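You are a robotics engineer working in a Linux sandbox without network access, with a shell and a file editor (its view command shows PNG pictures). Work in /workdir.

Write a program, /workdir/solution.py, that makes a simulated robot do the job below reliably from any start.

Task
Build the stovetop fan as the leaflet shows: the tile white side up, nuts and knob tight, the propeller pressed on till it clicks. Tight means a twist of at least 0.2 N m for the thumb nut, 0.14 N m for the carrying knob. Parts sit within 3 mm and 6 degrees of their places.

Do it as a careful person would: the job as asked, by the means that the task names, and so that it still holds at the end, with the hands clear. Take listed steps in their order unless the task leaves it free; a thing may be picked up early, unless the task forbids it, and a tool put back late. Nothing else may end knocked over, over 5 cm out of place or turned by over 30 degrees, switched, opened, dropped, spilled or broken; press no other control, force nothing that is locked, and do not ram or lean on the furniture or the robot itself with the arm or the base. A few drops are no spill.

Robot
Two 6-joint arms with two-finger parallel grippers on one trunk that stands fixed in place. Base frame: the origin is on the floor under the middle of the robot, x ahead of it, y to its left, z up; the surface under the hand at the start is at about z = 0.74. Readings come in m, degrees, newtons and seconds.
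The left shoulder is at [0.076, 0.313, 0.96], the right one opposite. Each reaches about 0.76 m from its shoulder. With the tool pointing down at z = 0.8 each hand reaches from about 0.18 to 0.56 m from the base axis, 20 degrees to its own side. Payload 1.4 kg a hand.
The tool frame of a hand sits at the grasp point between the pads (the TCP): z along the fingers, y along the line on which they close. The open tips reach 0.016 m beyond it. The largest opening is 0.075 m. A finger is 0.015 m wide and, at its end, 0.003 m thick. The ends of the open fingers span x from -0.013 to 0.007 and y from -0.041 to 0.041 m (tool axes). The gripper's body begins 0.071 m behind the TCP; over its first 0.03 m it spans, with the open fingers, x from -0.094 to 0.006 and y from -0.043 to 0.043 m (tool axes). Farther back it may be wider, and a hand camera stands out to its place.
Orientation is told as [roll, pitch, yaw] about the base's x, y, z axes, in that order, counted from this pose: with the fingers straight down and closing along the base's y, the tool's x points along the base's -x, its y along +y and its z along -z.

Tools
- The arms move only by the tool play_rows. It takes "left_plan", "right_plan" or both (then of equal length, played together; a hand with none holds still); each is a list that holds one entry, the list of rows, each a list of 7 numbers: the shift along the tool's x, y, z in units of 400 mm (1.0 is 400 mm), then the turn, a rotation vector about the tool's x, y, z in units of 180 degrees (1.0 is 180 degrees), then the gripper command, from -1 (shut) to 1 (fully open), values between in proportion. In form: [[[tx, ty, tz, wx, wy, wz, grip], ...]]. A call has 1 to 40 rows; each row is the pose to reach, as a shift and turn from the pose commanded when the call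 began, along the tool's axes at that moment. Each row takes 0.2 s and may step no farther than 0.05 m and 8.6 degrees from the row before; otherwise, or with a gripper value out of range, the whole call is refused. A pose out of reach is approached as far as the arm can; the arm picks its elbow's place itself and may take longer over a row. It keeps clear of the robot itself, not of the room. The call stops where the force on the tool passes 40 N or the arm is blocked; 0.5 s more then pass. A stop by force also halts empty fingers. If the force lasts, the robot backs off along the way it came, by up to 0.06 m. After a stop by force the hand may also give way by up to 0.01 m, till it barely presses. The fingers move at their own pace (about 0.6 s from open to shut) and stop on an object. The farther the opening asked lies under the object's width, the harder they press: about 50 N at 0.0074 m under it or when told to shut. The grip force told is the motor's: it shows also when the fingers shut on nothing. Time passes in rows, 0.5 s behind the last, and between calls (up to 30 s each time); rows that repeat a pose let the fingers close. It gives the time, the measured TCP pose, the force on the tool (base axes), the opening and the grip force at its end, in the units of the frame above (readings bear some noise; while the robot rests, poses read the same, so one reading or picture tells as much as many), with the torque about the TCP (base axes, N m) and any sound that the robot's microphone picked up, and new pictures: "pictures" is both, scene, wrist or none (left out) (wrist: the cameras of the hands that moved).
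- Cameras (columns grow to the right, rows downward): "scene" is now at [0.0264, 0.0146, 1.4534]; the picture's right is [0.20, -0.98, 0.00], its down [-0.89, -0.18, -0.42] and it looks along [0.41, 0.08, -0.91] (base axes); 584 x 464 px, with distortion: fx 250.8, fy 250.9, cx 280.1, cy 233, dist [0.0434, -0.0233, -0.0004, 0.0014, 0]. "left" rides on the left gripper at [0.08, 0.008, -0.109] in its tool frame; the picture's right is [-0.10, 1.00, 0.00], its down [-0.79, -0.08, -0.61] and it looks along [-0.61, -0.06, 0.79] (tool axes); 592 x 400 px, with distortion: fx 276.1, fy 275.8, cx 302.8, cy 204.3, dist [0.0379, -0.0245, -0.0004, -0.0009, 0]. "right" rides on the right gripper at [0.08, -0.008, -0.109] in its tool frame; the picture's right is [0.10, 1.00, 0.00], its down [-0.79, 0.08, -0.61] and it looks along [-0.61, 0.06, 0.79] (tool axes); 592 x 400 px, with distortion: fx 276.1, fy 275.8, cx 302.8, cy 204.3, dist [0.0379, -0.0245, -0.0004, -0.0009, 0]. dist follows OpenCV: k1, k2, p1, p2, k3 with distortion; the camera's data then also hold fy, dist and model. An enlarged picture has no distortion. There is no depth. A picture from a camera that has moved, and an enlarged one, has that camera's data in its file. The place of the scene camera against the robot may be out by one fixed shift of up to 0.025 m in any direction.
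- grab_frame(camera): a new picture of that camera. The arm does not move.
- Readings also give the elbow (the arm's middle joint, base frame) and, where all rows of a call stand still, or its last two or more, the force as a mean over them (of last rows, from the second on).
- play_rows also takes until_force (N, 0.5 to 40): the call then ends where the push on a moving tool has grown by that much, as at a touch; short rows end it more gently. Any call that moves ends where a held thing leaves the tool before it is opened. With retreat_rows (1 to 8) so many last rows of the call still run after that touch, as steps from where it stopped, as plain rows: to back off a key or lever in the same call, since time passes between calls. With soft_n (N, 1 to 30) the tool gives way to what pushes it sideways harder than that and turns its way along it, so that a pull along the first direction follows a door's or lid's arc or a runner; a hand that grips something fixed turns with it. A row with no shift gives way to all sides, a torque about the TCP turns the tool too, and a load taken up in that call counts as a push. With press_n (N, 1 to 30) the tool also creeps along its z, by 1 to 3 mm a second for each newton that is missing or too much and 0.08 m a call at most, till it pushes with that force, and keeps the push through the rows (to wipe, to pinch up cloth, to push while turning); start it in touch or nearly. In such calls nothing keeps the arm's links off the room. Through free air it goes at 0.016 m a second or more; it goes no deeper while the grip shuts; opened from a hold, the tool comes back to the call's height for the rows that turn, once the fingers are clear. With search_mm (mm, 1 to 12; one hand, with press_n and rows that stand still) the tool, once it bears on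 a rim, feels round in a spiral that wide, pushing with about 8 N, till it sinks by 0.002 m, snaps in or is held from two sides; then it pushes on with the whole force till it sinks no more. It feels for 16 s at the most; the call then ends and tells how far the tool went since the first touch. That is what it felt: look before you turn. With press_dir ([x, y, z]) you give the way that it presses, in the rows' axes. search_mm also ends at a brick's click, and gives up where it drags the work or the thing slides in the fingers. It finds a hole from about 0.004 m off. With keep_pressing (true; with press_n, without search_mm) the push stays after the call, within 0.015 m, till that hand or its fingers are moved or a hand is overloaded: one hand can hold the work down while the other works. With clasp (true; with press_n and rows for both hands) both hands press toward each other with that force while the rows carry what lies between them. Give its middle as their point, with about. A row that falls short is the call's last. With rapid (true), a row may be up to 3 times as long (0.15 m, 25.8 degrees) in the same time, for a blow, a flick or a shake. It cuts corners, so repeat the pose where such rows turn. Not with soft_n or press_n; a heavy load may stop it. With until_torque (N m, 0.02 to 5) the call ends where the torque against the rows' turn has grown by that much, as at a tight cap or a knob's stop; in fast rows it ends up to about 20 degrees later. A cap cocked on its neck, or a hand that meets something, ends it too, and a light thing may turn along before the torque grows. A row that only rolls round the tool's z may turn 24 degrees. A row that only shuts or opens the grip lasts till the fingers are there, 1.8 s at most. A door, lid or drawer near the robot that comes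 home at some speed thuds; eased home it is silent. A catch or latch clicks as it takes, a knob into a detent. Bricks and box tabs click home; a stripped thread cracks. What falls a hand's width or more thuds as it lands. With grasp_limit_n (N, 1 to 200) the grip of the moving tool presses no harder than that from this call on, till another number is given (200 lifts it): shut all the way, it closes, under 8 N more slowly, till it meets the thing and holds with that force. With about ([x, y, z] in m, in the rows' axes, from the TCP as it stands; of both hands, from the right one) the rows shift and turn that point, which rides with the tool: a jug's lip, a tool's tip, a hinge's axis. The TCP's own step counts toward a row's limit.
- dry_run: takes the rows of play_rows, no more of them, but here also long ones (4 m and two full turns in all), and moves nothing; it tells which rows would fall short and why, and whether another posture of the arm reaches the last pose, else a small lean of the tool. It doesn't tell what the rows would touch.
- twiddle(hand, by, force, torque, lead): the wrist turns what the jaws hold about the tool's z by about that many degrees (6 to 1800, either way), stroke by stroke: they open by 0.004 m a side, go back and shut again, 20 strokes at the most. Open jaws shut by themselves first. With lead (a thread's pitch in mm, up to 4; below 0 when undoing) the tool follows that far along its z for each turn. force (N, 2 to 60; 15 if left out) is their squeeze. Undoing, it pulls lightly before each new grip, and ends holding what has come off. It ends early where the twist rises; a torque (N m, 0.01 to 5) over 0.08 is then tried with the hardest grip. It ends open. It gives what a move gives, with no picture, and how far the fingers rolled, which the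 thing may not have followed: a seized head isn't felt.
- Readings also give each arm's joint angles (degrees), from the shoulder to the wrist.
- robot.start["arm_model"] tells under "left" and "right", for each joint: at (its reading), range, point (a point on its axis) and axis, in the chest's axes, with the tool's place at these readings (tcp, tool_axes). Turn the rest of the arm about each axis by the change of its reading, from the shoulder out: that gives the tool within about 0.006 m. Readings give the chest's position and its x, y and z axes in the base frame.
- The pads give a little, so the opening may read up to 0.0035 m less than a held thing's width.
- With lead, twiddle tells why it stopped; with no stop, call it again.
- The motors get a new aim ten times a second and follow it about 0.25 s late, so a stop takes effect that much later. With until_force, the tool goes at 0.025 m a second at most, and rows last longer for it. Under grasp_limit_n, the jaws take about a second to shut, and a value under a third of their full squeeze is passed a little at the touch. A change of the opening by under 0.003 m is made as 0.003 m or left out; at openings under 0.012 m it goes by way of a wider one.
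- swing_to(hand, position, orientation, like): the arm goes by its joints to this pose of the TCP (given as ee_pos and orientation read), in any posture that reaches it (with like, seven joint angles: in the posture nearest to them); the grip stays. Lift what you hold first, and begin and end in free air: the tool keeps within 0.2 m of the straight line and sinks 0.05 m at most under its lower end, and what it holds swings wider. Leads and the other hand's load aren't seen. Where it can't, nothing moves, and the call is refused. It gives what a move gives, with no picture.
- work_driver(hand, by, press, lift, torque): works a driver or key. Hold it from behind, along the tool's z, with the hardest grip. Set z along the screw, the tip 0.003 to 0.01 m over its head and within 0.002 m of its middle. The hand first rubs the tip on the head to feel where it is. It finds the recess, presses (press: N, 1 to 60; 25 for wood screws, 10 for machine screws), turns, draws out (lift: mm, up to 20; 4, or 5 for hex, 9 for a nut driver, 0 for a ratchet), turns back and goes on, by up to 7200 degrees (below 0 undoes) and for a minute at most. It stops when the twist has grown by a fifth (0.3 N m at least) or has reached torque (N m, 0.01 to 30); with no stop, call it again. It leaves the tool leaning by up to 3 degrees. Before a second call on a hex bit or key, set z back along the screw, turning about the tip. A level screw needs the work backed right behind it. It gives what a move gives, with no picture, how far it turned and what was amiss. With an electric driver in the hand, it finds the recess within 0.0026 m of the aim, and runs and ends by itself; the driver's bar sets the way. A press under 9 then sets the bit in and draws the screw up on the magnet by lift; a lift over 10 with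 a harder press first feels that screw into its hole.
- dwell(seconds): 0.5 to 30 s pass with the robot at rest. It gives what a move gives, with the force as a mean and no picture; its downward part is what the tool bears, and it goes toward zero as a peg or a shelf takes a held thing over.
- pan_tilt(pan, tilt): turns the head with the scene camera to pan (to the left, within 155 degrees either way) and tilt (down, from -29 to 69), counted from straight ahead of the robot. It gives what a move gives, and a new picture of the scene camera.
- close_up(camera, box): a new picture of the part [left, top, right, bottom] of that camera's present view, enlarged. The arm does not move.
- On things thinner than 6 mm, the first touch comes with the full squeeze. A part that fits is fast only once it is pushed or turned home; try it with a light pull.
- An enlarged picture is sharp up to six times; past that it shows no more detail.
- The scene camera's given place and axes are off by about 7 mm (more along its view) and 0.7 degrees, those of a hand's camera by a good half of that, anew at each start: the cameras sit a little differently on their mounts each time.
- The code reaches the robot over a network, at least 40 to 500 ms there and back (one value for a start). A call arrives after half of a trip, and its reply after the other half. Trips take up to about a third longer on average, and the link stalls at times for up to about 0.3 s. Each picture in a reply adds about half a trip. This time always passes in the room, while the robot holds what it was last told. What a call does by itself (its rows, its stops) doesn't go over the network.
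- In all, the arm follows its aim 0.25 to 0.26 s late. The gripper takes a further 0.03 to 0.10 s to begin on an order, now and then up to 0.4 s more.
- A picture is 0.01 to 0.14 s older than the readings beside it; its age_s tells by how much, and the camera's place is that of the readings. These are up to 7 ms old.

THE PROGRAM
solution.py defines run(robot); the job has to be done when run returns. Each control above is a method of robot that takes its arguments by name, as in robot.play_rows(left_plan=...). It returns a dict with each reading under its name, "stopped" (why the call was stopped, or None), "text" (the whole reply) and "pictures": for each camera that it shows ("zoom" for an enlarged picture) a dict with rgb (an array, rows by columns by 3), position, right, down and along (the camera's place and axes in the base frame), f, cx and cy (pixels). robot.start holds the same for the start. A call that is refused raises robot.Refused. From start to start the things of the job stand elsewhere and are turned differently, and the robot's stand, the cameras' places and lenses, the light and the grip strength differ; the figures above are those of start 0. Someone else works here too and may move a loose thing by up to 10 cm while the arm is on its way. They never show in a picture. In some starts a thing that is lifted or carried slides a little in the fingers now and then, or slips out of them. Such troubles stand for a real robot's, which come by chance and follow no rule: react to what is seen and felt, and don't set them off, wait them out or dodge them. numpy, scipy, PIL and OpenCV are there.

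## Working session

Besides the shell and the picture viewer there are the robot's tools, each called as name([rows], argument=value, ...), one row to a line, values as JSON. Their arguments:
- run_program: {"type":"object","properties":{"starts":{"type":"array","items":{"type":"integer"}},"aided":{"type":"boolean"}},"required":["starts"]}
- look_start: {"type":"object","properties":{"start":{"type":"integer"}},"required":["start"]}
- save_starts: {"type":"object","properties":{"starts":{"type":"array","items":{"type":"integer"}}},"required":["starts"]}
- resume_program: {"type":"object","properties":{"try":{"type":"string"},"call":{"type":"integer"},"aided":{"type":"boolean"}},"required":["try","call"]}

Start 0 reads:
time: 0.0
left_ee_pos: [0.2447, 0.4838, 0.9946]
left_orientation: [-0.1, 0.3, 0.6]
left_ft_force: [-1.3, -1.3, 0.5]
left_wrist_torque: [0.01, 0.02, 0.02]
left_width: 0.0749
left_grasp_force: 0.0
left_joint angles: [-38.8, 4.9, 0.0, 96.2, 79.1, 90.1, -38.2]
left_elbow: [0.0929, 0.327, 1.223]
right_ee_pos: [0.2816, -0.4394, 1.0095]
right_orientation: [-0.4, 0.1, -0.7]
right_ft_force: [0.3, -0.5, -0.2]
right_wrist_torque: [0.01, 0.03, 0.0]
right_width: 0.0749
right_grasp_force: 0.0
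right_joint angles: [-27.5, 6.4, 0.0, 91.1, 82.4, 90.4, -26.9]
right_elbow: [0.1041, -0.3231, 1.2221]
chest position: [-0.0, 0.0002, 0.9601]
chest axes: [[1.0, -0.0004, 0.0], [0.0004, 1.0, 0.0], [0.0, 0.0, 1.0]]
head pan, tilt: [11.4, 65.4]
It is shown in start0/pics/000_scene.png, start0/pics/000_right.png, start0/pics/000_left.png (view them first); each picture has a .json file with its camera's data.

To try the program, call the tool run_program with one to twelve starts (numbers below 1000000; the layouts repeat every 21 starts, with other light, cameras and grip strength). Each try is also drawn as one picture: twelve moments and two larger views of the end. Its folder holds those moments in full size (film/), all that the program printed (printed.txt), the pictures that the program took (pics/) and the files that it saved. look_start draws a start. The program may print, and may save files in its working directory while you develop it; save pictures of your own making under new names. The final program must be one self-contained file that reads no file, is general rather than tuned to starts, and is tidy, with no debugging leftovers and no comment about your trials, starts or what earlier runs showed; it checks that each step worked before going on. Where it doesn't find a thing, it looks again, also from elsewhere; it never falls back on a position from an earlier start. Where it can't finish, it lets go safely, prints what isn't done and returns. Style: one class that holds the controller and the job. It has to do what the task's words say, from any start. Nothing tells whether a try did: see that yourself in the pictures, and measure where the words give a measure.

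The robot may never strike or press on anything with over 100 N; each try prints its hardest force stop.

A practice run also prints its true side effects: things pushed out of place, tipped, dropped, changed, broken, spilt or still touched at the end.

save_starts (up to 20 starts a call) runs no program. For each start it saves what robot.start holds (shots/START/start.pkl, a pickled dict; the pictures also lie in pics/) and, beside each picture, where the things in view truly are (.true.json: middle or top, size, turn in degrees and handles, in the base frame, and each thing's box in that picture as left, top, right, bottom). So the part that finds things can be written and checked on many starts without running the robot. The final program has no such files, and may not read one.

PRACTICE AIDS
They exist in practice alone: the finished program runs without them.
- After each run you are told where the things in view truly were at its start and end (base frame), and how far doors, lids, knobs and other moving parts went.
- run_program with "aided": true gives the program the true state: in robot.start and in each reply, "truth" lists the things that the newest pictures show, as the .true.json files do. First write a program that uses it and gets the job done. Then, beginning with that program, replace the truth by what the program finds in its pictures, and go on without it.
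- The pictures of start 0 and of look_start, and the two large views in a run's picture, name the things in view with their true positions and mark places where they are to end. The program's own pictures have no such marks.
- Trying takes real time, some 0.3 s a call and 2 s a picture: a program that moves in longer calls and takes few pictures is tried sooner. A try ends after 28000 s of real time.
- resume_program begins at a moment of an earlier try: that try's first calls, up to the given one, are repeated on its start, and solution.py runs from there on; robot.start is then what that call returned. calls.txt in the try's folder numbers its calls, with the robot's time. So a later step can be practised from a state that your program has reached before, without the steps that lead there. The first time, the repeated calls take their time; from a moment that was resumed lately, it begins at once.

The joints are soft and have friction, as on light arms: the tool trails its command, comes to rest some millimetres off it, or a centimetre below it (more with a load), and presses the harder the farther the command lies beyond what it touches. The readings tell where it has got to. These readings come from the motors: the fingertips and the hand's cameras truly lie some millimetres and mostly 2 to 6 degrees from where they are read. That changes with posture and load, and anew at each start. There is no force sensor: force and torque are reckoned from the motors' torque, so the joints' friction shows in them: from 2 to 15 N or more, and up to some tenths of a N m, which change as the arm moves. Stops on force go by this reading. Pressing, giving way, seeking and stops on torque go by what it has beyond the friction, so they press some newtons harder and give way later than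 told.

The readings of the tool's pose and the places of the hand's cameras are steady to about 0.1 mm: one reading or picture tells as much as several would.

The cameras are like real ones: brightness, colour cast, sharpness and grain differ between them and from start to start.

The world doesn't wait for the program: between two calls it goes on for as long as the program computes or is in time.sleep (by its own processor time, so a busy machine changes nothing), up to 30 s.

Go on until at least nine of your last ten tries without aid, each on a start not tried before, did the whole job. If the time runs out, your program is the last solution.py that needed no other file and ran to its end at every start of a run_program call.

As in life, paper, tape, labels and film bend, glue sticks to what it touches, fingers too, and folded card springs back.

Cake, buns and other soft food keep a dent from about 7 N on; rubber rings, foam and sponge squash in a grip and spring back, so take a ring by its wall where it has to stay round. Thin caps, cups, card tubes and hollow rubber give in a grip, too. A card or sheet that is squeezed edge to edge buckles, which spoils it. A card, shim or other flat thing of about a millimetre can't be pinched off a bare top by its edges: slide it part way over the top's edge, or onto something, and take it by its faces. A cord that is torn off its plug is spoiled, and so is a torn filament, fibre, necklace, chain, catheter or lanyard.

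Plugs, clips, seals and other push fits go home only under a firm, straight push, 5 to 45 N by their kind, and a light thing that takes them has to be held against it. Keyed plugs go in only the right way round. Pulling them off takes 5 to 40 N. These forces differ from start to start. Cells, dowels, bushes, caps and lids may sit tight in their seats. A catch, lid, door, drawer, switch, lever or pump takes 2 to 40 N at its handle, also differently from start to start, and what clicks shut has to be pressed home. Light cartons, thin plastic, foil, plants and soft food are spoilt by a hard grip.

```bash
cd /workdir; ls -laR . | head -60; cat start0/pics/*.json; nproc; free -g; python3 -c "import cv2, scipy, numpy; print(cv2.__version__, scipy.__version__, numpy.__version__)"; pip list 2>/dev/null
```

```text
.:
total 16
drwxr-xr-x  4 agent agent 4096 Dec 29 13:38 .
drwxr-xr-x 22 root  root  4096 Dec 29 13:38 ..
drwxr-xr-x  2 agent agent 4096 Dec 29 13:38 pics
drwxr-xr-x  3 agent agent 4096 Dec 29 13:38 start0

./pics:
total 8
drwxr-xr-x 2 agent agent 4096 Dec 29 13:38 .
drwxr-xr-x 4 agent agent 4096 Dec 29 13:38 ..

./start0:
total 12
drwxr-xr-x 3 agent agent 4096 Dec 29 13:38 .
drwxr-xr-x 4 agent agent 4096 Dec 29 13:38 ..
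drwxr-xr-x 2 agent agent 4096 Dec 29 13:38 pics

./start0/pics:
total 884
drwxr-xr-x 2 agent agent   4096 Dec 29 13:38 .
drwxr-xr-x 3 agent agent   4096 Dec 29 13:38 ..
-rw-r--r-- 1 agent agent    277 Jan  1  1970 000_left.json
-rw-r--r-- 1 agent agent 279341 Jan  1  1970 000_left.png
-rw-r--r-- 1 agent agent    278 Jan  1  1970 000_right.json
-rw-r--r-- 1 agent agent 247391 Jan  1  1970 000_right.png
-rw-r--r-- 1 agent agent    276 Jan  1  1970 000_scene.json
-rw-r--r-- 1 agent agent 350353 Jan  1  1970 000_scene.png
{"position": [0.165, 0.4907, 1.1052], "right": [0.0874, 0.9962, -0.0024], "down": [0.79, -0.0679, 0.6093], "along": [0.6069, -0.0552, -0.7929], "f": 276.1, "cx": 302.8, "cy": 204.3, "fy": 275.8, "dist": [0.0379, -0.0245, -0.0004, -0.0009, 0], "model": "radial", "age_s": 0.019}{"position": [0.202, -0.4463, 1.118], "right": [-0.0848, 0.9964, -0.0068], "down": [0.7889, 0.0714, 0.6103], "along": [0.6086, 0.0464, -0.7921], "f": 276.1, "cx": 302.8, "cy": 204.3, "fy": 275.8, "dist": [0.0379, -0.0245, -0.0004, -0.0009, 0], "model": "radial", "age_s": 0.042}{"position": [0.0264, 0.0146, 1.4534], "right": [0.1977, -0.9803, 0.0], "down": [-0.8916, -0.1798, -0.4155], "along": [0.4073, 0.0821, -0.9096], "f": 250.8, "cx": 280.1, "cy": 233.0, "fy": 250.9, "dist": [0.0434, -0.0233, -0.0004, 0.0014, 0], "model": "radial", "age_s": 0.03}2
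               total        used        free      shared  buff/cache   available
Mem:               3           0           3           0           0           3
Swap:              0           0           0
4.12.0 1.16.1 2.3.5
```

View /workdir/start0/pics/000_scene.png

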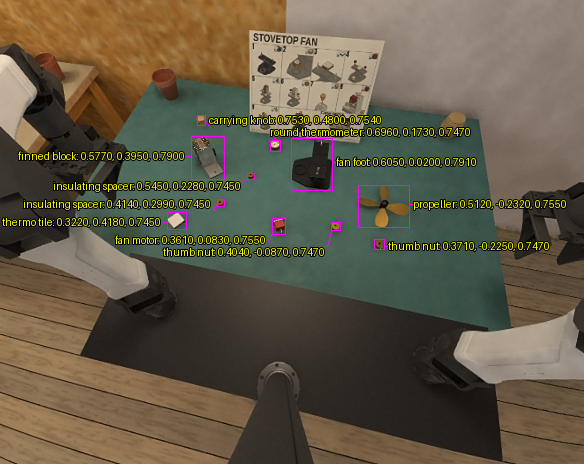

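View /workdir/start0/pics/000_right.png

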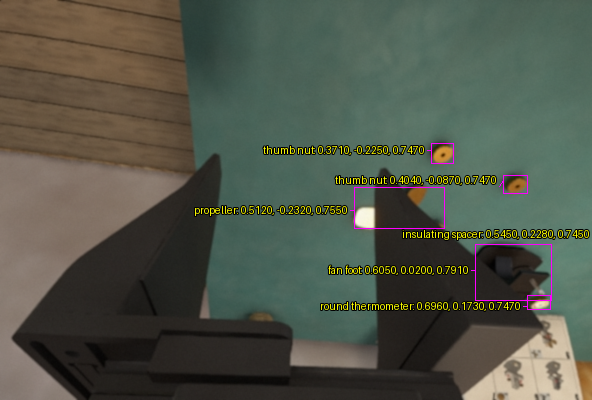

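View /workdir/start0/pics/000_left.png

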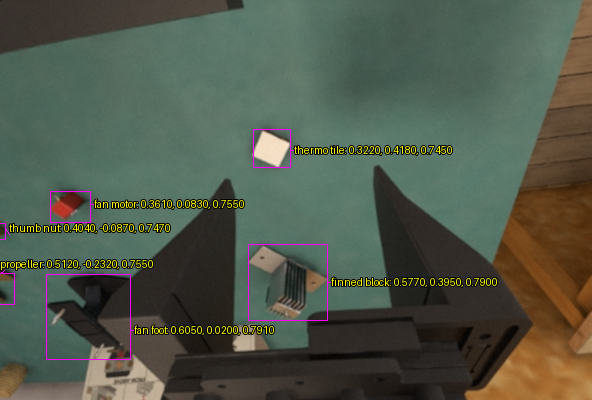

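```bash
cd /workdir; cat > solution.py <<'EOF'
import numpy as np, cv2, pickle
def run(robot):
    s = robot.start
    print({k:(v if k not in ('pictures',) else None) for k,v in s.items()})
    r = robot.close_up(camera="scene", box=[240,25,395,148])
    print(r['text'])
    for b in ([245,40,320,95],[310,40,390,100],[245,80,320,140],[305,85,385,145],[280,130,345,195],[180,130,240,185],[355,180,415,232],[155,195,235,240],[260,205,350,245],[190,105,290,160]):
        r = robot.close_up(camera="scene", box=b)
    print(r.keys(), {k:(v.keys()) for k,v in r['pictures'].items()})
EOF
```

```text
(no output)
```

run_program(starts=[0], aided=true)

```text
start 0: the program ran to its end; ended at 5 s after 11 calls; force stops 0; side effects: none; picture: runs/001_start0/film.png
truly, at the start (base frame, m): fan foot middle [0.605, 0.02, 0.791], turned -178.0 degrees; round thermometer middle [0.696, 0.173, 0.747], turned -50.0 degrees; thermo tile middle [0.322, 0.418, 0.745], turned -35.0 degrees; finned block middle [0.577, 0.395, 0.79], turned 45.0 degrees; fan motor middle [0.361, 0.083, 0.755], turned -63.0 degrees; insulating spacer middle [0.545, 0.228, 0.745], turned -2.0 degrees; insulating spacer middle [0.414, 0.299, 0.745], turned -24.0 degrees; thumb nut middle [0.404, -0.087, 0.747], turned 116.0 degrees; thumb nut middle [0.371, -0.225, 0.747], turned -102.0 degrees; carrying knob middle [0.753, 0.48, 0.754], turned -85.0 degrees; propeller middle [0.512, -0.232, 0.755], turned -3.0 degrees
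truly, at the end (base frame, m): fan foot middle [0.605, 0.02, 0.791], turned -178.0 degrees; round thermometer middle [0.696, 0.173, 0.747], turned -50.0 degrees; thermo tile middle [0.322, 0.418, 0.745], turned -35.0 degrees; finned block middle [0.577, 0.395, 0.79], turned 45.0 degrees; fan motor middle [0.361, 0.083, 0.755], turned -63.0 degrees; insulating spacer middle [0.545, 0.228, 0.745], turned -2.0 degrees; insulating spacer middle [0.414, 0.299, 0.745], turned -24.0 degrees; thumb nut middle [0.404, -0.087, 0.747], turned 116.0 degrees; thumb nut middle [0.371, -0.225, 0.747], turned -102.0 degrees; carrying knob middle [0.753, 0.48, 0.754], turned -85.0 degrees; propeller middle [0.512, -0.232, 0.755], turned -3.0 degrees
[0.022, 0.022, 0.01], 'yaw': -2.0, 'tilt': 0, 'foot_top_z': [0.74, 0.75]}, {'name': 'insulating spacer', 'centre': [0.414, 0.299, 0.745], 'size': [0.022, 0.022, 0.01], 'yaw': -24.0, 'tilt': 0, 'foot_top_z': [0.74, 0.75]}, {'name': 'thumb nut', 'centre': [0.404, -0.087, 0.747], 'size': [0.027, 0.027, 0.014], 'yaw': 116.0, 'tilt': 0, 'foot_top_z': [0.74, 0.754]}, {'name': 'thumb nut', 'centre': [0.371, -0.225, 0.747], 'size': [0.027, 0.027, 0.014], 'yaw': -102.0, 'tilt': 0, 'foot_top_z': [0.74, 0.754]}, {'name': 'carrying knob', 'centre': [0.753, 0.48, 0.754], 'size': [0.03, 0.03, 0.029], 'yaw': -85.0, 'tilt': 0, 'foot_top_z': [0.74, 0.769]}, {'name': 'propeller', 'centre': [0.512, -0.232, 0.755], 'size': [0.16, 0.16, 0.031], 'yaw': -3.0, 'tilt': 0, 'foot_top_z': [0.74, 0.771]}], 'pictures': None, 'arm_model': {'left': {'at': [-38.83, 4.93, 0.0, 96.21, 79.11, 90.1, -38.2], 'range': [[-148.0, 173.0], [-88.0, 118.0], [0.0, 0.0], [2.0, 175.0], [-88.0, 88.0], [2.0, 178.0], [-118.0, 118.0]], 'point': [[0.06, 0.3, -0.0409], [0.0756, 0.3125, 0.0],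 [0.0756, 0.3125, 0.0], [0.0933, 0.3267, 0.263], [0.2896, 0.4847, 0.2746], [0.3201, 0.5093, 0.2004], [0.2891, 0.4845, 0.1653]], 'axis': [[0.0, 0.0, -1.0], [-0.627, 0.779, 0.0], [0.0, 0.0, 0.0], [-0.627, 0.779, 0.0], [-0.627, 0.779, 0.0], [0.779, 0.627, -0.0044], [0.0044, 0.0014, 1.0]], 'slides': [False, False, False, False, False, False, False], 'tcp': [0.2446, 0.4838, 0.0345], 'tool_axes': [[-0.9999, -0.011, 0.0045], [-0.011, 0.9999, -0.0014], [-0.0044, -0.0014, -1.0]]}, 'right': {'at': [-27.55, 6.43, 0.0, 91.13, 82.4, 90.38, -26.88], 'range': [[-148.0, 173.0], [-88.0, 118.0], [0.0, 0.0], [2.0, 175.0], [-88.0, 88.0], [2.0, 178.0], [-118.0, 118.0]], 'point': [[0.06, -0.3, -0.0409], [0.0777, -0.3092, 0.0], [0.0777, -0.3092, 0.0], [0.104, -0.3229, 0.2623], [0.3263, -0.4389, 0.2896], [0.3614, -0.4572, 0.2156], [0.3262, -0.4392, 0.1803]], 'axis': [[0.0, 0.0, 1.0], [0.4625, 0.8866, 0.0], [0.0, 0.0, 0.0], [0.4625, 0.8866, 0.0], [0.4625, 0.8866, 0.0], [-0.8866, 0.4625, -0.0007], [-0.0025, -0.0062, -1.0]], 'slides': [False, False, False, False, False, False, False], 'tcp': [0.2819, -0.4395, 0.0494], 'tool_axes': [[-0.9999, 0.0116, 0.0024], [0.0116, 0.9999, -0.0063], [-0.0025, -0.0062, -1.0]]}}}
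3.81 times; it has an f, cx and cy of its own
dict_keys(['stopped', 'text', '5.88 times; it has an f, cx and cy of its own', 'truth', 'pictures']) {'zoom': dict_keys(['position', 'right', 'down', 'along', 'f', 'cx', 'cy', 'age_s', 'rgb'])}
```

save_starts(starts=[0,1,2,3,4,5,6,7,8,9,10,11,12,13,14,15,16,17,18,19])

```text
shots/0: start.pkl, pics/000_scene.true.json, pics/000_right.true.json, pics/000_left.true.json
shots/1: start.pkl, pics/000_scene.true.json, pics/000_right.true.json, pics/000_left.true.json
shots/2: start.pkl, pics/000_scene.true.json, pics/000_right.true.json, pics/000_left.true.json
shots/3: start.pkl, pics/000_scene.true.json, pics/000_right.true.json, pics/000_left.true.json
shots/4: start.pkl, pics/000_scene.true.json, pics/000_right.true.json, pics/000_left.true.json
shots/5: start.pkl, pics/000_scene.true.json, pics/000_right.true.json, pics/000_left.true.json
shots/6: start.pkl, pics/000_scene.true.json, pics/000_right.true.json, pics/000_left.true.json
shots/7: start.pkl, pics/000_scene.true.json, pics/000_right.true.json, pics/000_left.true.json
shots/8: start.pkl, pics/000_scene.true.json, pics/000_right.true.json, pics/000_left.true.json
shots/9: start.pkl, pics/000_scene.true.json, pics/000_right.true.json, pics/000_left.true.json
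shots/10: start.pkl, pics/000_scene.true.json, pics/000_right.true.json, pics/000_left.true.json
shots/11: start.pkl, pics/000_scene.true.json, pics/000_right.true.json, pics/000_left.true.json
shots/12: start.pkl, pics/000_scene.true.json, pics/000_right.true.json, pics/000_left.true.json
shots/13: start.pkl, pics/000_scene.true.json, pics/000_right.true.json, pics/000_left.true.json
shots/14: start.pkl, pics/000_scene.true.json, pics/000_right.true.json, pics/000_left.true.json
shots/15: start.pkl, pics/000_scene.true.json, pics/000_right.true.json, pics/000_left.true.json
shots/16: start.pkl, pics/000_scene.true.json, pics/000_right.true.json, pics/000_left.true.json
shots/17: start.pkl, pics/000_scene.true.json, pics/000_right.true.json, pics/000_left.true.json
shots/18: start.pkl, pics/000_scene.true.json, pics/000_right.true.json, pics/000_left.true.json
shots/19: start.pkl, pics/000_scene.true.json, pics/000_right.true.json, pics/000_left.true.json
```

```bash
cd /workdir; ls -R runs/001_start0 | head -60; cat runs/001_start0/calls.txt; head -c 3000 runs/001_start0/printed.txt; echo; cat shots/0/pics/000_scene.true.json
```

```text
runs/001_start0:
calls.txt
film
film.png
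pics
printed.txt
solution.py

runs/001_start0/film:
00_0s.png
01_0s.png
02_0s.png
03_0s.png
04_0s.png
05_0s.png
06_5s.png
07_5s.png
08_5s.png
09_5s.png
10_5s.png
11_5s.png

runs/001_start0/pics:
000_left.json
000_left.png
000_right.json
000_right.png
000_scene.json
000_scene.png
001_zoom.json
001_zoom.png
002_zoom.json
002_zoom.png
003_zoom.json
003_zoom.png
004_zoom.json
004_zoom.png
005_zoom.json
005_zoom.png
006_zoom.json
006_zoom.png
007_zoom.json
007_zoom.png
008_zoom.json
008_zoom.png
009_zoom.json
009_zoom.png
010_zoom.json
010_zoom.png
011_zoom.json
011_zoom.png
1 0.2 s close_up
2 0.6 s close_up
3 1.0 s close_up
4 1.4 s close_up
5 1.7 s close_up
6 2.1 s close_up
7 2.5 s close_up
8 2.9 s close_up
9 3.4 s close_up
10 3.8 s close_up
11 4.2 s close_up
{'stopped': None, 'text': 'time: 0.0\nleft_ee_pos: [0.2447, 0.4838, 0.9946]\nleft_orientation: [-0.1, 0.3, 0.6]\nleft_ft_force: [-1.3, -1.3, 0.5]\nleft_wrist_torque: [0.01, 0.02, 0.02]\nleft_width: 0.0749\nleft_grasp_force: 0.0\nleft_joint angles: [-38.8, 4.9, 0.0, 96.2, 79.1, 90.1, -38.2]\nleft_elbow: [0.0929, 0.327, 1.223]\nright_ee_pos: [0.2816, -0.4394, 1.0095]\nright_orientation: [-0.4, 0.1, -0.7]\nright_ft_force: [0.3, -0.5, -0.2]\nright_wrist_torque: [0.01, 0.03, 0.0]\nright_width: 0.0749\nright_grasp_force: 0.0\nright_joint angles: [-27.5, 6.4, 0.0, 91.1, 82.4, 90.4, -26.9]\nright_elbow: [0.1041, -0.3231, 1.2221]\nchest position: [-0.0, 0.0002, 0.9601]\nchest axes: [[1.0, -0.0004, 0.0], [0.0004, 1.0, 0.0], [0.0, 0.0, 1.0]]\nhead pan, tilt: [11.4, 65.4]', 'time': 0.0, 'left_ee_pos': [0.2447, 0.4838, 0.9946], 'left_orientation': [-0.1, 0.3, 0.6], 'left_ft_force': [-1.3, -1.3, 0.5], 'left_wrist_torque': [0.01, 0.02, 0.02], 'left_width': 0.0749, 'left_grasp_force': 0.0, 'left_joint angles': [-38.8, 4.9, 0.0, 96.2, 79.1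, 90.1, -38.2], 'left_elbow': [0.0929, 0.327, 1.223], 'right_ee_pos': [0.2816, -0.4394, 1.0095], 'right_orientation': [-0.4, 0.1, -0.7], 'right_ft_force': [0.3, -0.5, -0.2], 'right_wrist_torque': [0.01, 0.03, 0.0], 'right_width': 0.0749, 'right_grasp_force': 0.0, 'right_joint angles': [-27.5, 6.4, 0.0, 91.1, 82.4, 90.4, -26.9], 'right_elbow': [0.1041, -0.3231, 1.2221], 'chest position': [-0.0, 0.0002, 0.9601], 'chest axes': [[1.0, -0.0004, 0.0], [0.0004, 1.0, 0.0], [0.0, 0.0, 1.0]], 'head pan, tilt': [11.4, 65.4], 'truth': [{'name': 'fan foot', 'centre': [0.605, 0.02, 0.791], 'size': [0.15, 0.137, 0.103], 'yaw': -178.0, 'tilt': 0, 'foot_top_z': [0.74, 0.843]}, {'name': 'round thermometer', 'centre': [0.696, 0.173, 0.747], 'size': [0.038, 0.038, 0.015], 'yaw': -50.0, 'tilt': 0, 'foot_top_z': [0.74, 0.755]}, {'name': 'thermo tile', 'centre': [0.322, 0.418, 0.745], 'size': [0.04, 0.04, 0.01], 'yaw': -35.0, 'tilt': 0, 'foot_top_z': [0.74, 0.75]}, {'name': 'finned block', 'centre': [0.577, 0.395, 0.79], 'size': [0.15, 0.059, 0.101], 'yaw': 45.0, 'tilt': 0, 'foot_top_z': [0.74, 0.841]}, {'name': 'fan motor', 'centre': [0.361, 0.083, 0.755], 'size': [0.038, 0.03, 0.043], 'yaw': -63.0, 'tilt': 90, 'foot_top_z': [0.74, 0.77]}, {'name': 'insulating spacer', 'centre': [0.545, 0.228, 0.745], 'size': [0.022, 0.022, 0.01], 'yaw': -2.0, 'tilt': 0, 'foot_top_z': [0.74, 0.75]}, {'name': 'insulating spacer', 'centre': [0.414, 0.299, 0.745], 'size': [0.022, 0.022, 0.01], 'yaw': -24.0, 'tilt': 0, 'foot_top_z': [0.74, 0.75]}, {'name': 'thumb nut', 'centre': [0.404, -0.087, 0.747], 'size': [0.027, 0.027, 0.014], 'yaw': 116.0, 'tilt': 0, 'foot_top_z': [0.74, 0.754]}, {'name': 'thumb nut', 'centre': [0.371, -0.225, 0.747], 'size': [0.027, 0.027, 0.014], 'yaw': -102.0, 'tilt': 0, 'foot_top_z': [0.74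, 0.754]}, {'name': 'carrying knob', 'centre': [0.753, 0.48, 0.754], 'size': [0.03, 0.03, 0.029], 'yaw': -85.0, 'tilt': 0, 'foot_top_z': [0.74, 0.769]}, {'na
{"time_s": 0.0, "things": [{"name": "fan foot", "centre": [0.605, 0.02, 0.791], "size": [0.15, 0.137, 0.103], "yaw": -178.0, "tilt": 0, "foot_top_z": [0.74, 0.843], "box": [291, 138, 332, 190]}, {"name": "round thermometer", "centre": [0.696, 0.173, 0.747], "size": [0.038, 0.038, 0.015], "yaw": -50.0, "tilt": 0, "foot_top_z": [0.74, 0.755], "box": [270, 140, 280, 151]}, {"name": "thermo tile", "centre": [0.322, 0.418, 0.745], "size": [0.04, 0.04, 0.01], "yaw": -35.0, "tilt": 0, "foot_top_z": [0.74, 0.75], "box": [167, 212, 186, 229]}, {"name": "finned block", "centre": [0.577, 0.395, 0.79], "size": [0.15, 0.059, 0.101], "yaw": 45.0, "tilt": 0, "foot_top_z": [0.74, 0.841], "box": [191, 136, 224, 179]}, {"name": "fan motor", "centre": [0.361, 0.083, 0.755], "size": [0.038, 0.03, 0.043], "yaw": -63.0, "tilt": 90, "foot_top_z": [0.74, 0.77], "box": [272, 218, 285, 234]}, {"name": "insulating spacer", "centre": [0.545, 0.228, 0.745], "size": [0.022, 0.022, 0.01], "yaw": -2.0, "tilt": 0, "foot_top_z": [0.74, 0.75], "box": [247, 173, 254, 179]}, {"name": "insulating spacer", "centre": [0.414, 0.299, 0.745], "size": [0.022, 0.022, 0.01], "yaw": -24.0, "tilt": 0, "foot_top_z": [0.74, 0.75], "box": [217, 199, 224, 206]}, {"name": "thumb nut", "centre": [0.404, -0.087, 0.747], "size": [0.027, 0.027, 0.014], "yaw": 116.0, "tilt": 0, "foot_top_z": [0.74, 0.754], "box": [331, 222, 340, 230]}, {"name": "thumb nut", "centre": [0.371, -0.225, 0.747], "size": [0.027, 0.027, 0.014], "yaw": -102.0, "tilt": 0, "foot_top_z": [0.74, 0.754], "box": [374, 239, 384, 249]}, {"name": "carrying knob", "centre": [0.753, 0.48, 0.754], "size": [0.03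, 0.03, 0.029], "yaw": -85.0, "tilt": 0, "foot_top_z": [0.74, 0.769], "box": [197, 115, 205, 125]}, {"name": "propeller", "centre": [0.512, -0.232, 0.755], "size": [0.16, 0.16, 0.031], "yaw": -3.0, "tilt": 0, "foot_top_z": [0.74, 0.771], "box": [358, 185, 409, 227]}]}
```

View /workdir/runs/001_start0/pics/001_zoom.png

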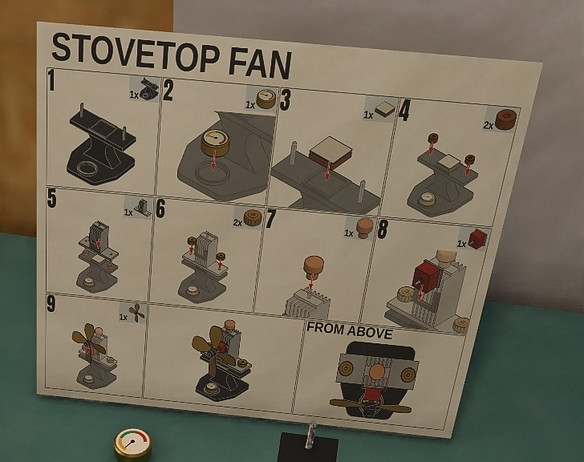

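View /workdir/runs/001_start0/pics/002_zoom.png

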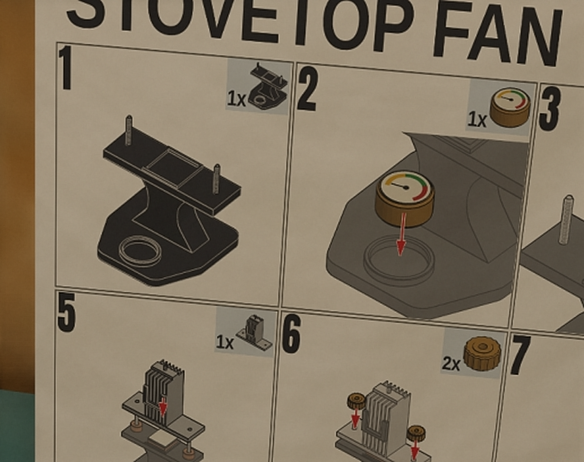

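View /workdir/runs/001_start0/pics/003_zoom.png

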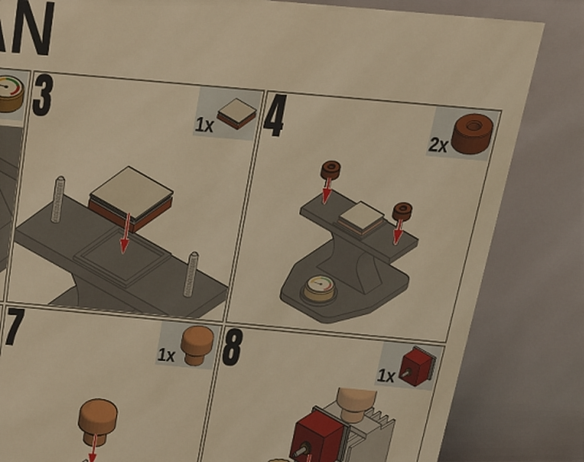

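View /workdir/runs/001_start0/pics/004_zoom.png

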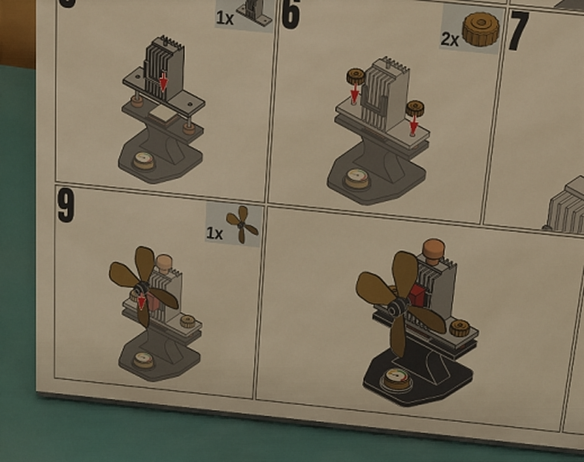

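View /workdir/runs/001_start0/pics/005_zoom.png

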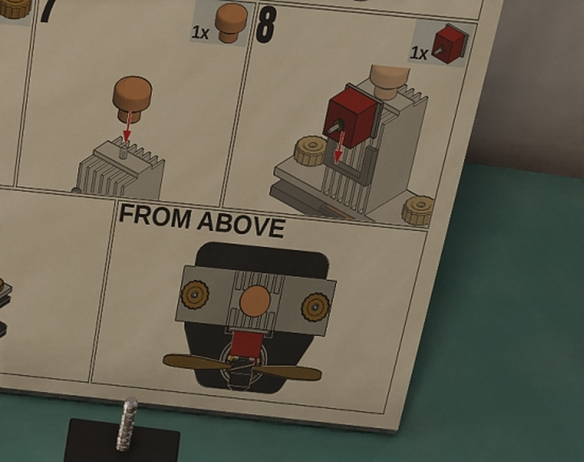

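View /workdir/runs/001_start0/film.png

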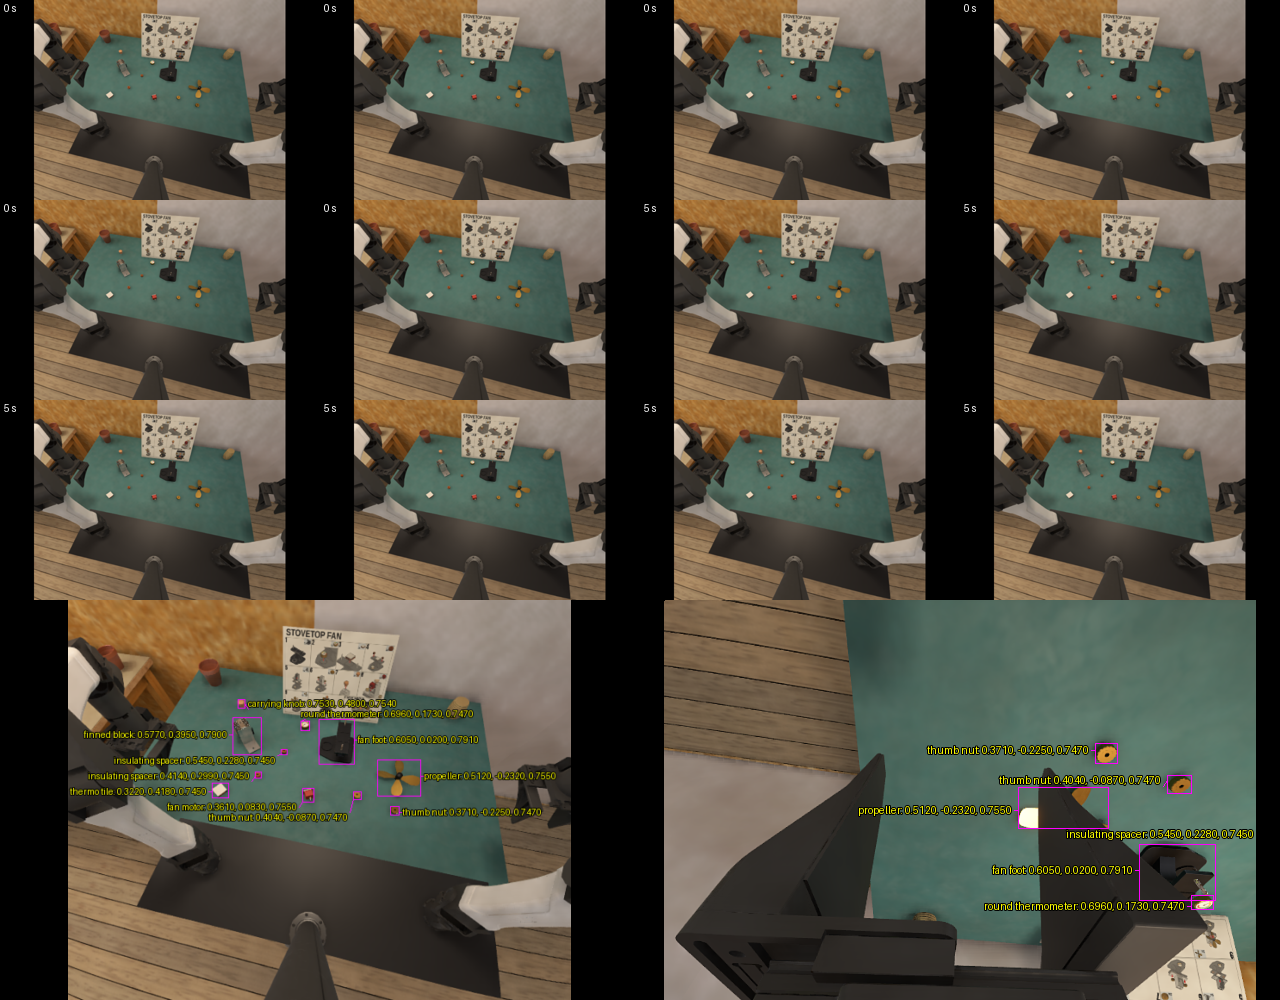

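```bash
cd /workdir; mkdir -p tmp; cat > mont.py <<'EOF'
import sys, cv2, numpy as np
def montage(files, out, cols=2, scale=1.0, label=True):
    ims=[]
    for f in files:
        im=cv2.imread(f) if isinstance(f,str) else f
        if scale!=1: im=cv2.resize(im,None,fx=scale,fy=scale,interpolation=cv2.INTER_AREA if scale<1 else cv2.INTER_CUBIC)
        im=im.copy()
        if label and isinstance(f,str): cv2.putText(im,'/'.join(f.split('/')[-3:]).replace('pics/',''),(4,14),0,0.45,(0,255,255),1)
        ims.append(im)
    h=max(i.shape[0] for i in ims); w=max(i.shape[1] for i in ims)
    rows=(len(ims)+cols-1)//cols
    M=np.zeros((rows*h,cols*w,3),np.uint8)
    for k,im in enumerate(ims):
        r,c=divmod(k,cols); M[r*h:r*h+im.shape[0],c*w:c*w+im.shape[1]]=im
    cv2.imwrite(out,M)
if __name__=='__main__':
    montage(sys.argv[4:],sys.argv[1],int(sys.argv[2]),float(sys.argv[3]))
EOF
python3 mont.py tmp/m.png 3 1 runs/001_start0/pics/0{06,07,08,09,10,11}_zoom.png
python3 mont.py tmp/m2.png 3 1 shots/{1,2,3,4,5,6,7,8,9}/pics/000_scene.png
python3 - <<'EOF'
import json,pickle
for s in range(20):
    t=json.load(open(f'shots/{s}/pics/000_scene.true.json'))['things']
    d=pickle.load(open(f'shots/{s}/start.pkl','rb'))
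    print(s,d['head pan, tilt'],d['chest position'],d['left_ee_pos'],d['right_ee_pos'])
    print('   '+'; '.join(f"{x['name'].split()[-1]} {x['centre'][0]:.2f},{x['centre'][1]:.2f} y{x['yaw']:.0f} t{x['tilt']}" for x in t), t[0]['foot_top_z'])
EOF
```

```text
0 [11.4, 65.4] [-0.0, 0.0002, 0.9601] [0.2447, 0.4838, 0.9946] [0.2816, -0.4394, 1.0095]
   foot 0.60,0.02 y-178 t0; thermometer 0.70,0.17 y-50 t0; tile 0.32,0.42 y-35 t0; block 0.58,0.40 y45 t0; motor 0.36,0.08 y-63 t90; spacer 0.55,0.23 y-2 t0; spacer 0.41,0.30 y-24 t0; nut 0.40,-0.09 y116 t0; nut 0.37,-0.23 y-102 t0; knob 0.75,0.48 y-85 t0; propeller 0.51,-0.23 y-3 t0 [0.74, 0.843]
1 [-12.1, 63.0] [0.0, -0.0, 0.96] [0.2949, 0.4064, 0.9766] [0.3323, -0.2142, 0.9782]
   foot 0.31,-0.03 y-60 t0; thermometer 0.57,-0.14 y-151 t0; tile 0.48,0.09 y-38 t0; block 0.59,0.22 y-105 t0; motor 0.45,-0.21 y-101 t90; spacer 0.55,0.03 y3 t0; spacer 0.48,0.16 y69 t0; nut 0.51,-0.28 y-176 t0; nut 0.38,-0.32 y40 t0; knob 0.67,-0.03 y-23 t0; propeller 0.54,-0.46 y47 t0 [0.74, 0.843]
2 [-1.3, 68.3] [0.0001, 0.0001, 0.9602] [0.2702, 0.4502, 0.9756] [0.2924, -0.1607, 0.9778]
   foot 0.36,-0.01 y142 t0; thermometer 0.76,0.26 y29 t0; tile 0.46,0.17 y-151 t0; block 0.61,0.04 y-1 t0; motor 0.55,-0.13 y-112 t90; spacer 0.40,0.20 y48 t0; spacer 0.62,0.27 y167 t0; nut 0.39,-0.32 y-48 t0; nut 0.41,-0.17 y-136 t0; knob 0.34,0.16 y-82 t0; propeller 0.58,-0.28 y-107 t0 [0.74, 0.843]
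3 [-5.5, 57.2] [-0.0, -0.0001, 0.96] [0.2785, 0.4362, 0.9758] [0.2822, -0.1766, 1.019]
   foot 0.62,-0.01 y105 t0; thermometer 0.51,0.33 y-176 t0; tile 0.44,-0.01 y-153 t0; block 0.51,0.18 y-85 t0; motor 0.49,-0.08 y-97 t90; spacer 0.46,0.41 y68 t0; spacer 0.66,0.31 y132 t0; nut 0.36,-0.03 y6 t0; nut 0.44,-0.38 y-153 t0; knob 0.60,0.17 y-151 t0; propeller 0.57,-0.27 y83 t0 [0.74, 0.843]
4 [-7.6, 55.5] [-0.0001, -0.0001, 0.9601] [0.2624, 0.4688, 0.9751] [0.3154, -0.1075, 0.9783]
   foot 0.46,0.00 y-179 t0; thermometer 0.49,0.15 y2 t0; tile 0.63,0.34 y94 t0; block 0.64,0.09 y56 t0; motor 0.60,-0.06 y-95 t90; spacer 0.51,0.38 y-63 t0; spacer 0.43,0.26 y-33 t0; nut 0.28,-0.24 y164 t0; nut 0.38,-0.23 y-164 t0; knob 0.54,0.22 y-149 t0; propeller 0.55,-0.24 y-109 t0 [0.74, 0.843]
5 [0.0, 55.8] [0.0, 0.0002, 0.96] [0.2909, 0.4213, 0.9755] [0.3314, -0.2123, 0.9769]
   foot 0.54,-0.11 y-98 t0; thermometer 0.68,-0.06 y-18 t0; tile 0.55,0.31 y97 t0; block 0.74,0.17 y-101 t0; motor 0.51,-0.24 y-71 t90; spacer 0.47,0.05 y142 t0; spacer 0.39,0.10 y-37 t0; nut 0.39,-0.10 y-74 t0; nut 0.70,-0.18 y-12 t0; knob 0.48,0.35 y44 t0; propeller 0.54,-0.50 y27 t0 [0.74, 0.843]
6 [5.4, 66.5] [-0.0001, -0.0, 0.9599] [0.2664, 0.4617, 0.9744] [0.3009, -0.1402, 0.9779]
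   foot 0.36,-0.00 y159 t0; thermometer 0.52,0.30 y62 t0; tile 0.62,0.03 y-136 t0; block 0.69,0.32 y33 t0; motor 0.46,-0.16 y-72 t90; spacer 0.64,0.45 y-147 t0; spacer 0.33,0.40 y71 t0; nut 0.61,0.16 y111 t0; nut 0.32,-0.13 y79 t0; knob 0.45,0.25 y-140 t0; propeller 0.62,-0.15 y-146 t0 [0.74, 0.843]
7 [14.3, 57.7] [0.0001, 0.0001, 0.96] [0.2962, 0.1565, 0.9774] [0.3166, -0.1037, 0.9784]
   foot 0.45,0.10 y143 t0; thermometer 0.40,0.46 y-134 t0; tile 0.30,0.21 y177 t0; block 0.65,0.20 y-134 t0; motor 0.48,-0.05 y-91 t90; spacer 0.33,0.46 y70 t0; spacer 0.40,0.24 y-168 t0; nut 0.66,0.01 y174 t0; nut 0.41,-0.04 y-51 t0; knob 0.56,0.38 y30 t0; propeller 0.56,-0.19 y-77 t0 [0.74, 0.843]
8 [2.0, 57.9] [-0.0001, 0.0001, 0.9601] [0.2687, 0.4518, 0.9749] [0.2553, -0.4717, 0.9769]
   foot 0.46,0.04 y-168 t0; thermometer 0.45,0.30 y53 t0; tile 0.62,-0.05 y-114 t0; block 0.74,0.37 y-10 t0; motor 0.46,-0.14 y-108 t90; spacer 0.47,0.21 y-70 t0; spacer 0.60,0.29 y28 t0; nut 0.55,-0.12 y11 t0; nut 0.32,-0.05 y-25 t0; knob 0.55,0.39 y33 t0; propeller 0.58,-0.27 y1 t0 [0.74, 0.843]
9 [2.1, 59.5] [-0.0, 0.0, 0.9601] [0.2995, 0.3942, 0.9763] [0.3018, -0.2525, 0.9779]
   foot 0.52,-0.11 y174 t0; thermometer 0.27,0.16 y48 t0; tile 0.45,0.08 y49 t0; block 0.50,0.37 y-145 t0; motor 0.41,-0.23 y-77 t90; spacer 0.41,-0.01 y26 t0; spacer 0.45,0.16 y-119 t0; nut 0.60,-0.28 y68 t0; nut 0.45,-0.40 y133 t0; knob 0.61,0.12 y156 t0; propeller 0.57,-0.43 y-89 t0 [0.74, 0.843]
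10 [-6.8, 51.3] [-0.0002, -0.0002, 0.96] [0.262, 0.4603, 0.9755] [0.2978, -0.1477, 1.019]
   foot 0.45,0.04 y3 t0; thermometer 0.49,0.18 y-120 t0; tile 0.30,0.21 y-31 t0; block 0.72,0.17 y-95 t0; motor 0.50,-0.08 y-78 t90; spacer 0.68,0.30 y16 t0; spacer 0.66,0.04 y-154 t0; nut 0.49,-0.15 y-80 t0; nut 0.40,-0.19 y-157 t0; knob 0.60,0.31 y-113 t0; propeller 0.65,-0.10 y-10 t0 [0.74, 0.843]
11 [1.7, 55.3] [-0.0002, 0.0, 0.9601] [0.3049, 0.1316, 0.978] [0.2575, -0.469, 0.976]
   foot 0.51,0.01 y-89 t0; thermometer 0.49,0.43 y-147 t0; tile 0.55,0.33 y-48 t0; block 0.72,0.34 y-17 t0; motor 0.50,-0.14 y-55 t90; spacer 0.34,0.09 y11 t0; spacer 0.63,0.15 y-109 t0; nut 0.37,-0.04 y-107 t0; nut 0.58,-0.12 y22 t0; knob 0.44,0.32 y-21 t0; propeller 0.55,-0.38 y-149 t0 [0.74, 0.843]
12 [0.7, 54.5] [-0.0001, -0.0002, 0.9599] [0.2549, 0.4743, 0.9751] [0.27, -0.449, 0.9741]
   foot 0.56,0.12 y84 t0; thermometer 0.57,-0.07 y101 t0; tile 0.44,0.33 y161 t0; block 0.53,0.30 y-79 t0; motor 0.47,-0.03 y-64 t90; spacer 0.64,0.44 y-53 t0; spacer 0.42,0.05 y29 t0; nut 0.39,-0.29 y2 t0; nut 0.66,-0.12 y-58 t0; knob 0.57,0.42 y-103 t0; propeller 0.52,-0.25 y163 t0 [0.74, 0.843]
13 [-5.9, 59.0] [-0.0001, 0.0001, 0.96] [0.2783, 0.4366, 0.9751] [0.3309, -0.2137, 0.9782]
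   foot 0.37,-0.07 y86 t0; thermometer 0.63,0.09 y111 t0; tile 0.49,0.35 y55 t0; block 0.71,0.34 y-179 t0; motor 0.52,-0.15 y-99 t90; spacer 0.61,0.02 y-23 t0; spacer 0.53,0.08 y42 t0; nut 0.36,-0.44 y71 t0; nut 0.37,-0.26 y-118 t0; knob 0.68,-0.10 y126 t0; propeller 0.55,-0.27 y4 t0 [0.74, 0.843]
14 [-9.1, 53.0] [0.0001, 0.0, 0.9599] [0.262, 0.4616, 0.9757] [0.2629, -0.4652, 1.0061]
   foot 0.50,0.03 y105 t0; thermometer 0.48,-0.19 y134 t0; tile 0.47,0.17 y41 t0; block 0.65,0.34 y82 t0; motor 0.49,-0.12 y-108 t90; spacer 0.28,0.17 y112 t0; spacer 0.40,0.21 y-105 t0; nut 0.37,-0.28 y-66 t0; nut 0.39,-0.09 y128 t0; knob 0.38,0.29 y-158 t0; propeller 0.63,-0.24 y-78 t0 [0.74, 0.843]
15 [0.9, 57.0] [0.0, -0.0001, 0.96] [0.2658, 0.4564, 0.9761] [0.3127, -0.1105, 0.979]
   foot 0.62,-0.05 y-55 t0; thermometer 0.41,0.35 y110 t0; tile 0.57,0.32 y85 t0; block 0.54,0.20 y-10 t0; motor 0.47,-0.16 y-72 t90; spacer 0.41,0.25 y-67 t0; spacer 0.70,0.10 y-175 t0; nut 0.46,0.08 y57 t0; nut 0.35,-0.00 y-133 t0; knob 0.49,0.41 y-44 t0; propeller 0.58,-0.32 y-52 t0 [0.74, 0.843]
16 [14.7, 55.2] [-0.0001, 0.0, 0.9598] [0.2431, 0.4872, 0.9745] [0.2779, -0.4366, 0.9743]
   foot 0.41,0.13 y-35 t0; thermometer 0.46,0.36 y119 t0; tile 0.76,0.38 y-59 t0; block 0.62,0.16 y179 t0; motor 0.40,-0.01 y-62 t90; spacer 0.66,0.27 y-164 t0; spacer 0.53,0.35 y-90 t0; nut 0.46,-0.09 y153 t0; nut 0.53,-0.25 y81 t0; knob 0.50,0.50 y-60 t0; propeller 0.73,-0.30 y-96 t0 [0.74, 0.843]
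17 [-10.0, 54.3] [-0.0001, -0.0001, 0.96] [0.3009, 0.3921, 0.9773] [0.2987, -0.2594, 0.9998]
   foot 0.61,-0.14 y-100 t0; thermometer 0.42,0.02 y6 t0; tile 0.36,-0.10 y52 t0; block 0.63,0.17 y132 t0; motor 0.48,-0.21 y-119 t90; spacer 0.49,0.20 y163 t0; spacer 0.66,0.06 y-10 t0; nut 0.56,-0.02 y4 t0; nut 0.39,-0.28 y-6 t0; knob 0.48,-0.01 y62 t0; propeller 0.54,-0.36 y-42 t0 [0.74, 0.843]
18 [1.4, 56.4] [0.0, -0.0, 0.9598] [0.2619, 0.4669, 0.9749] [0.3165, -0.1022, 0.9783]
   foot 0.63,-0.03 y7 t0; thermometer 0.59,0.32 y136 t0; tile 0.44,0.23 y-140 t0; block 0.57,0.16 y-67 t0; motor 0.47,-0.04 y-52 t90; spacer 0.69,0.26 y-103 t0; spacer 0.70,0.17 y-102 t0; nut 0.51,0.03 y130 t0; nut 0.39,-0.02 y-160 t0; knob 0.35,0.31 y-156 t0; propeller 0.53,-0.25 y-57 t0 [0.74, 0.843]
19 [3.0, 50.5] [0.0001, -0.0, 0.96] [0.2811, 0.4326, 0.9761] [0.2402, -0.4902, 0.9755]
   foot 0.58,0.02 y8 t0; thermometer 0.37,0.14 y-157 t0; tile 0.40,-0.07 y-126 t0; block 0.59,0.36 y-58 t0; motor 0.52,-0.18 y-105 t90; spacer 0.40,0.31 y-179 t0; spacer 0.55,0.23 y-171 t0; nut 0.43,0.04 y-178 t0; nut 0.42,-0.17 y159 t0; knob 0.52,0.14 y-3 t0; propeller 0.48,-0.34 y-99 t0 [0.74, 0.843]
```

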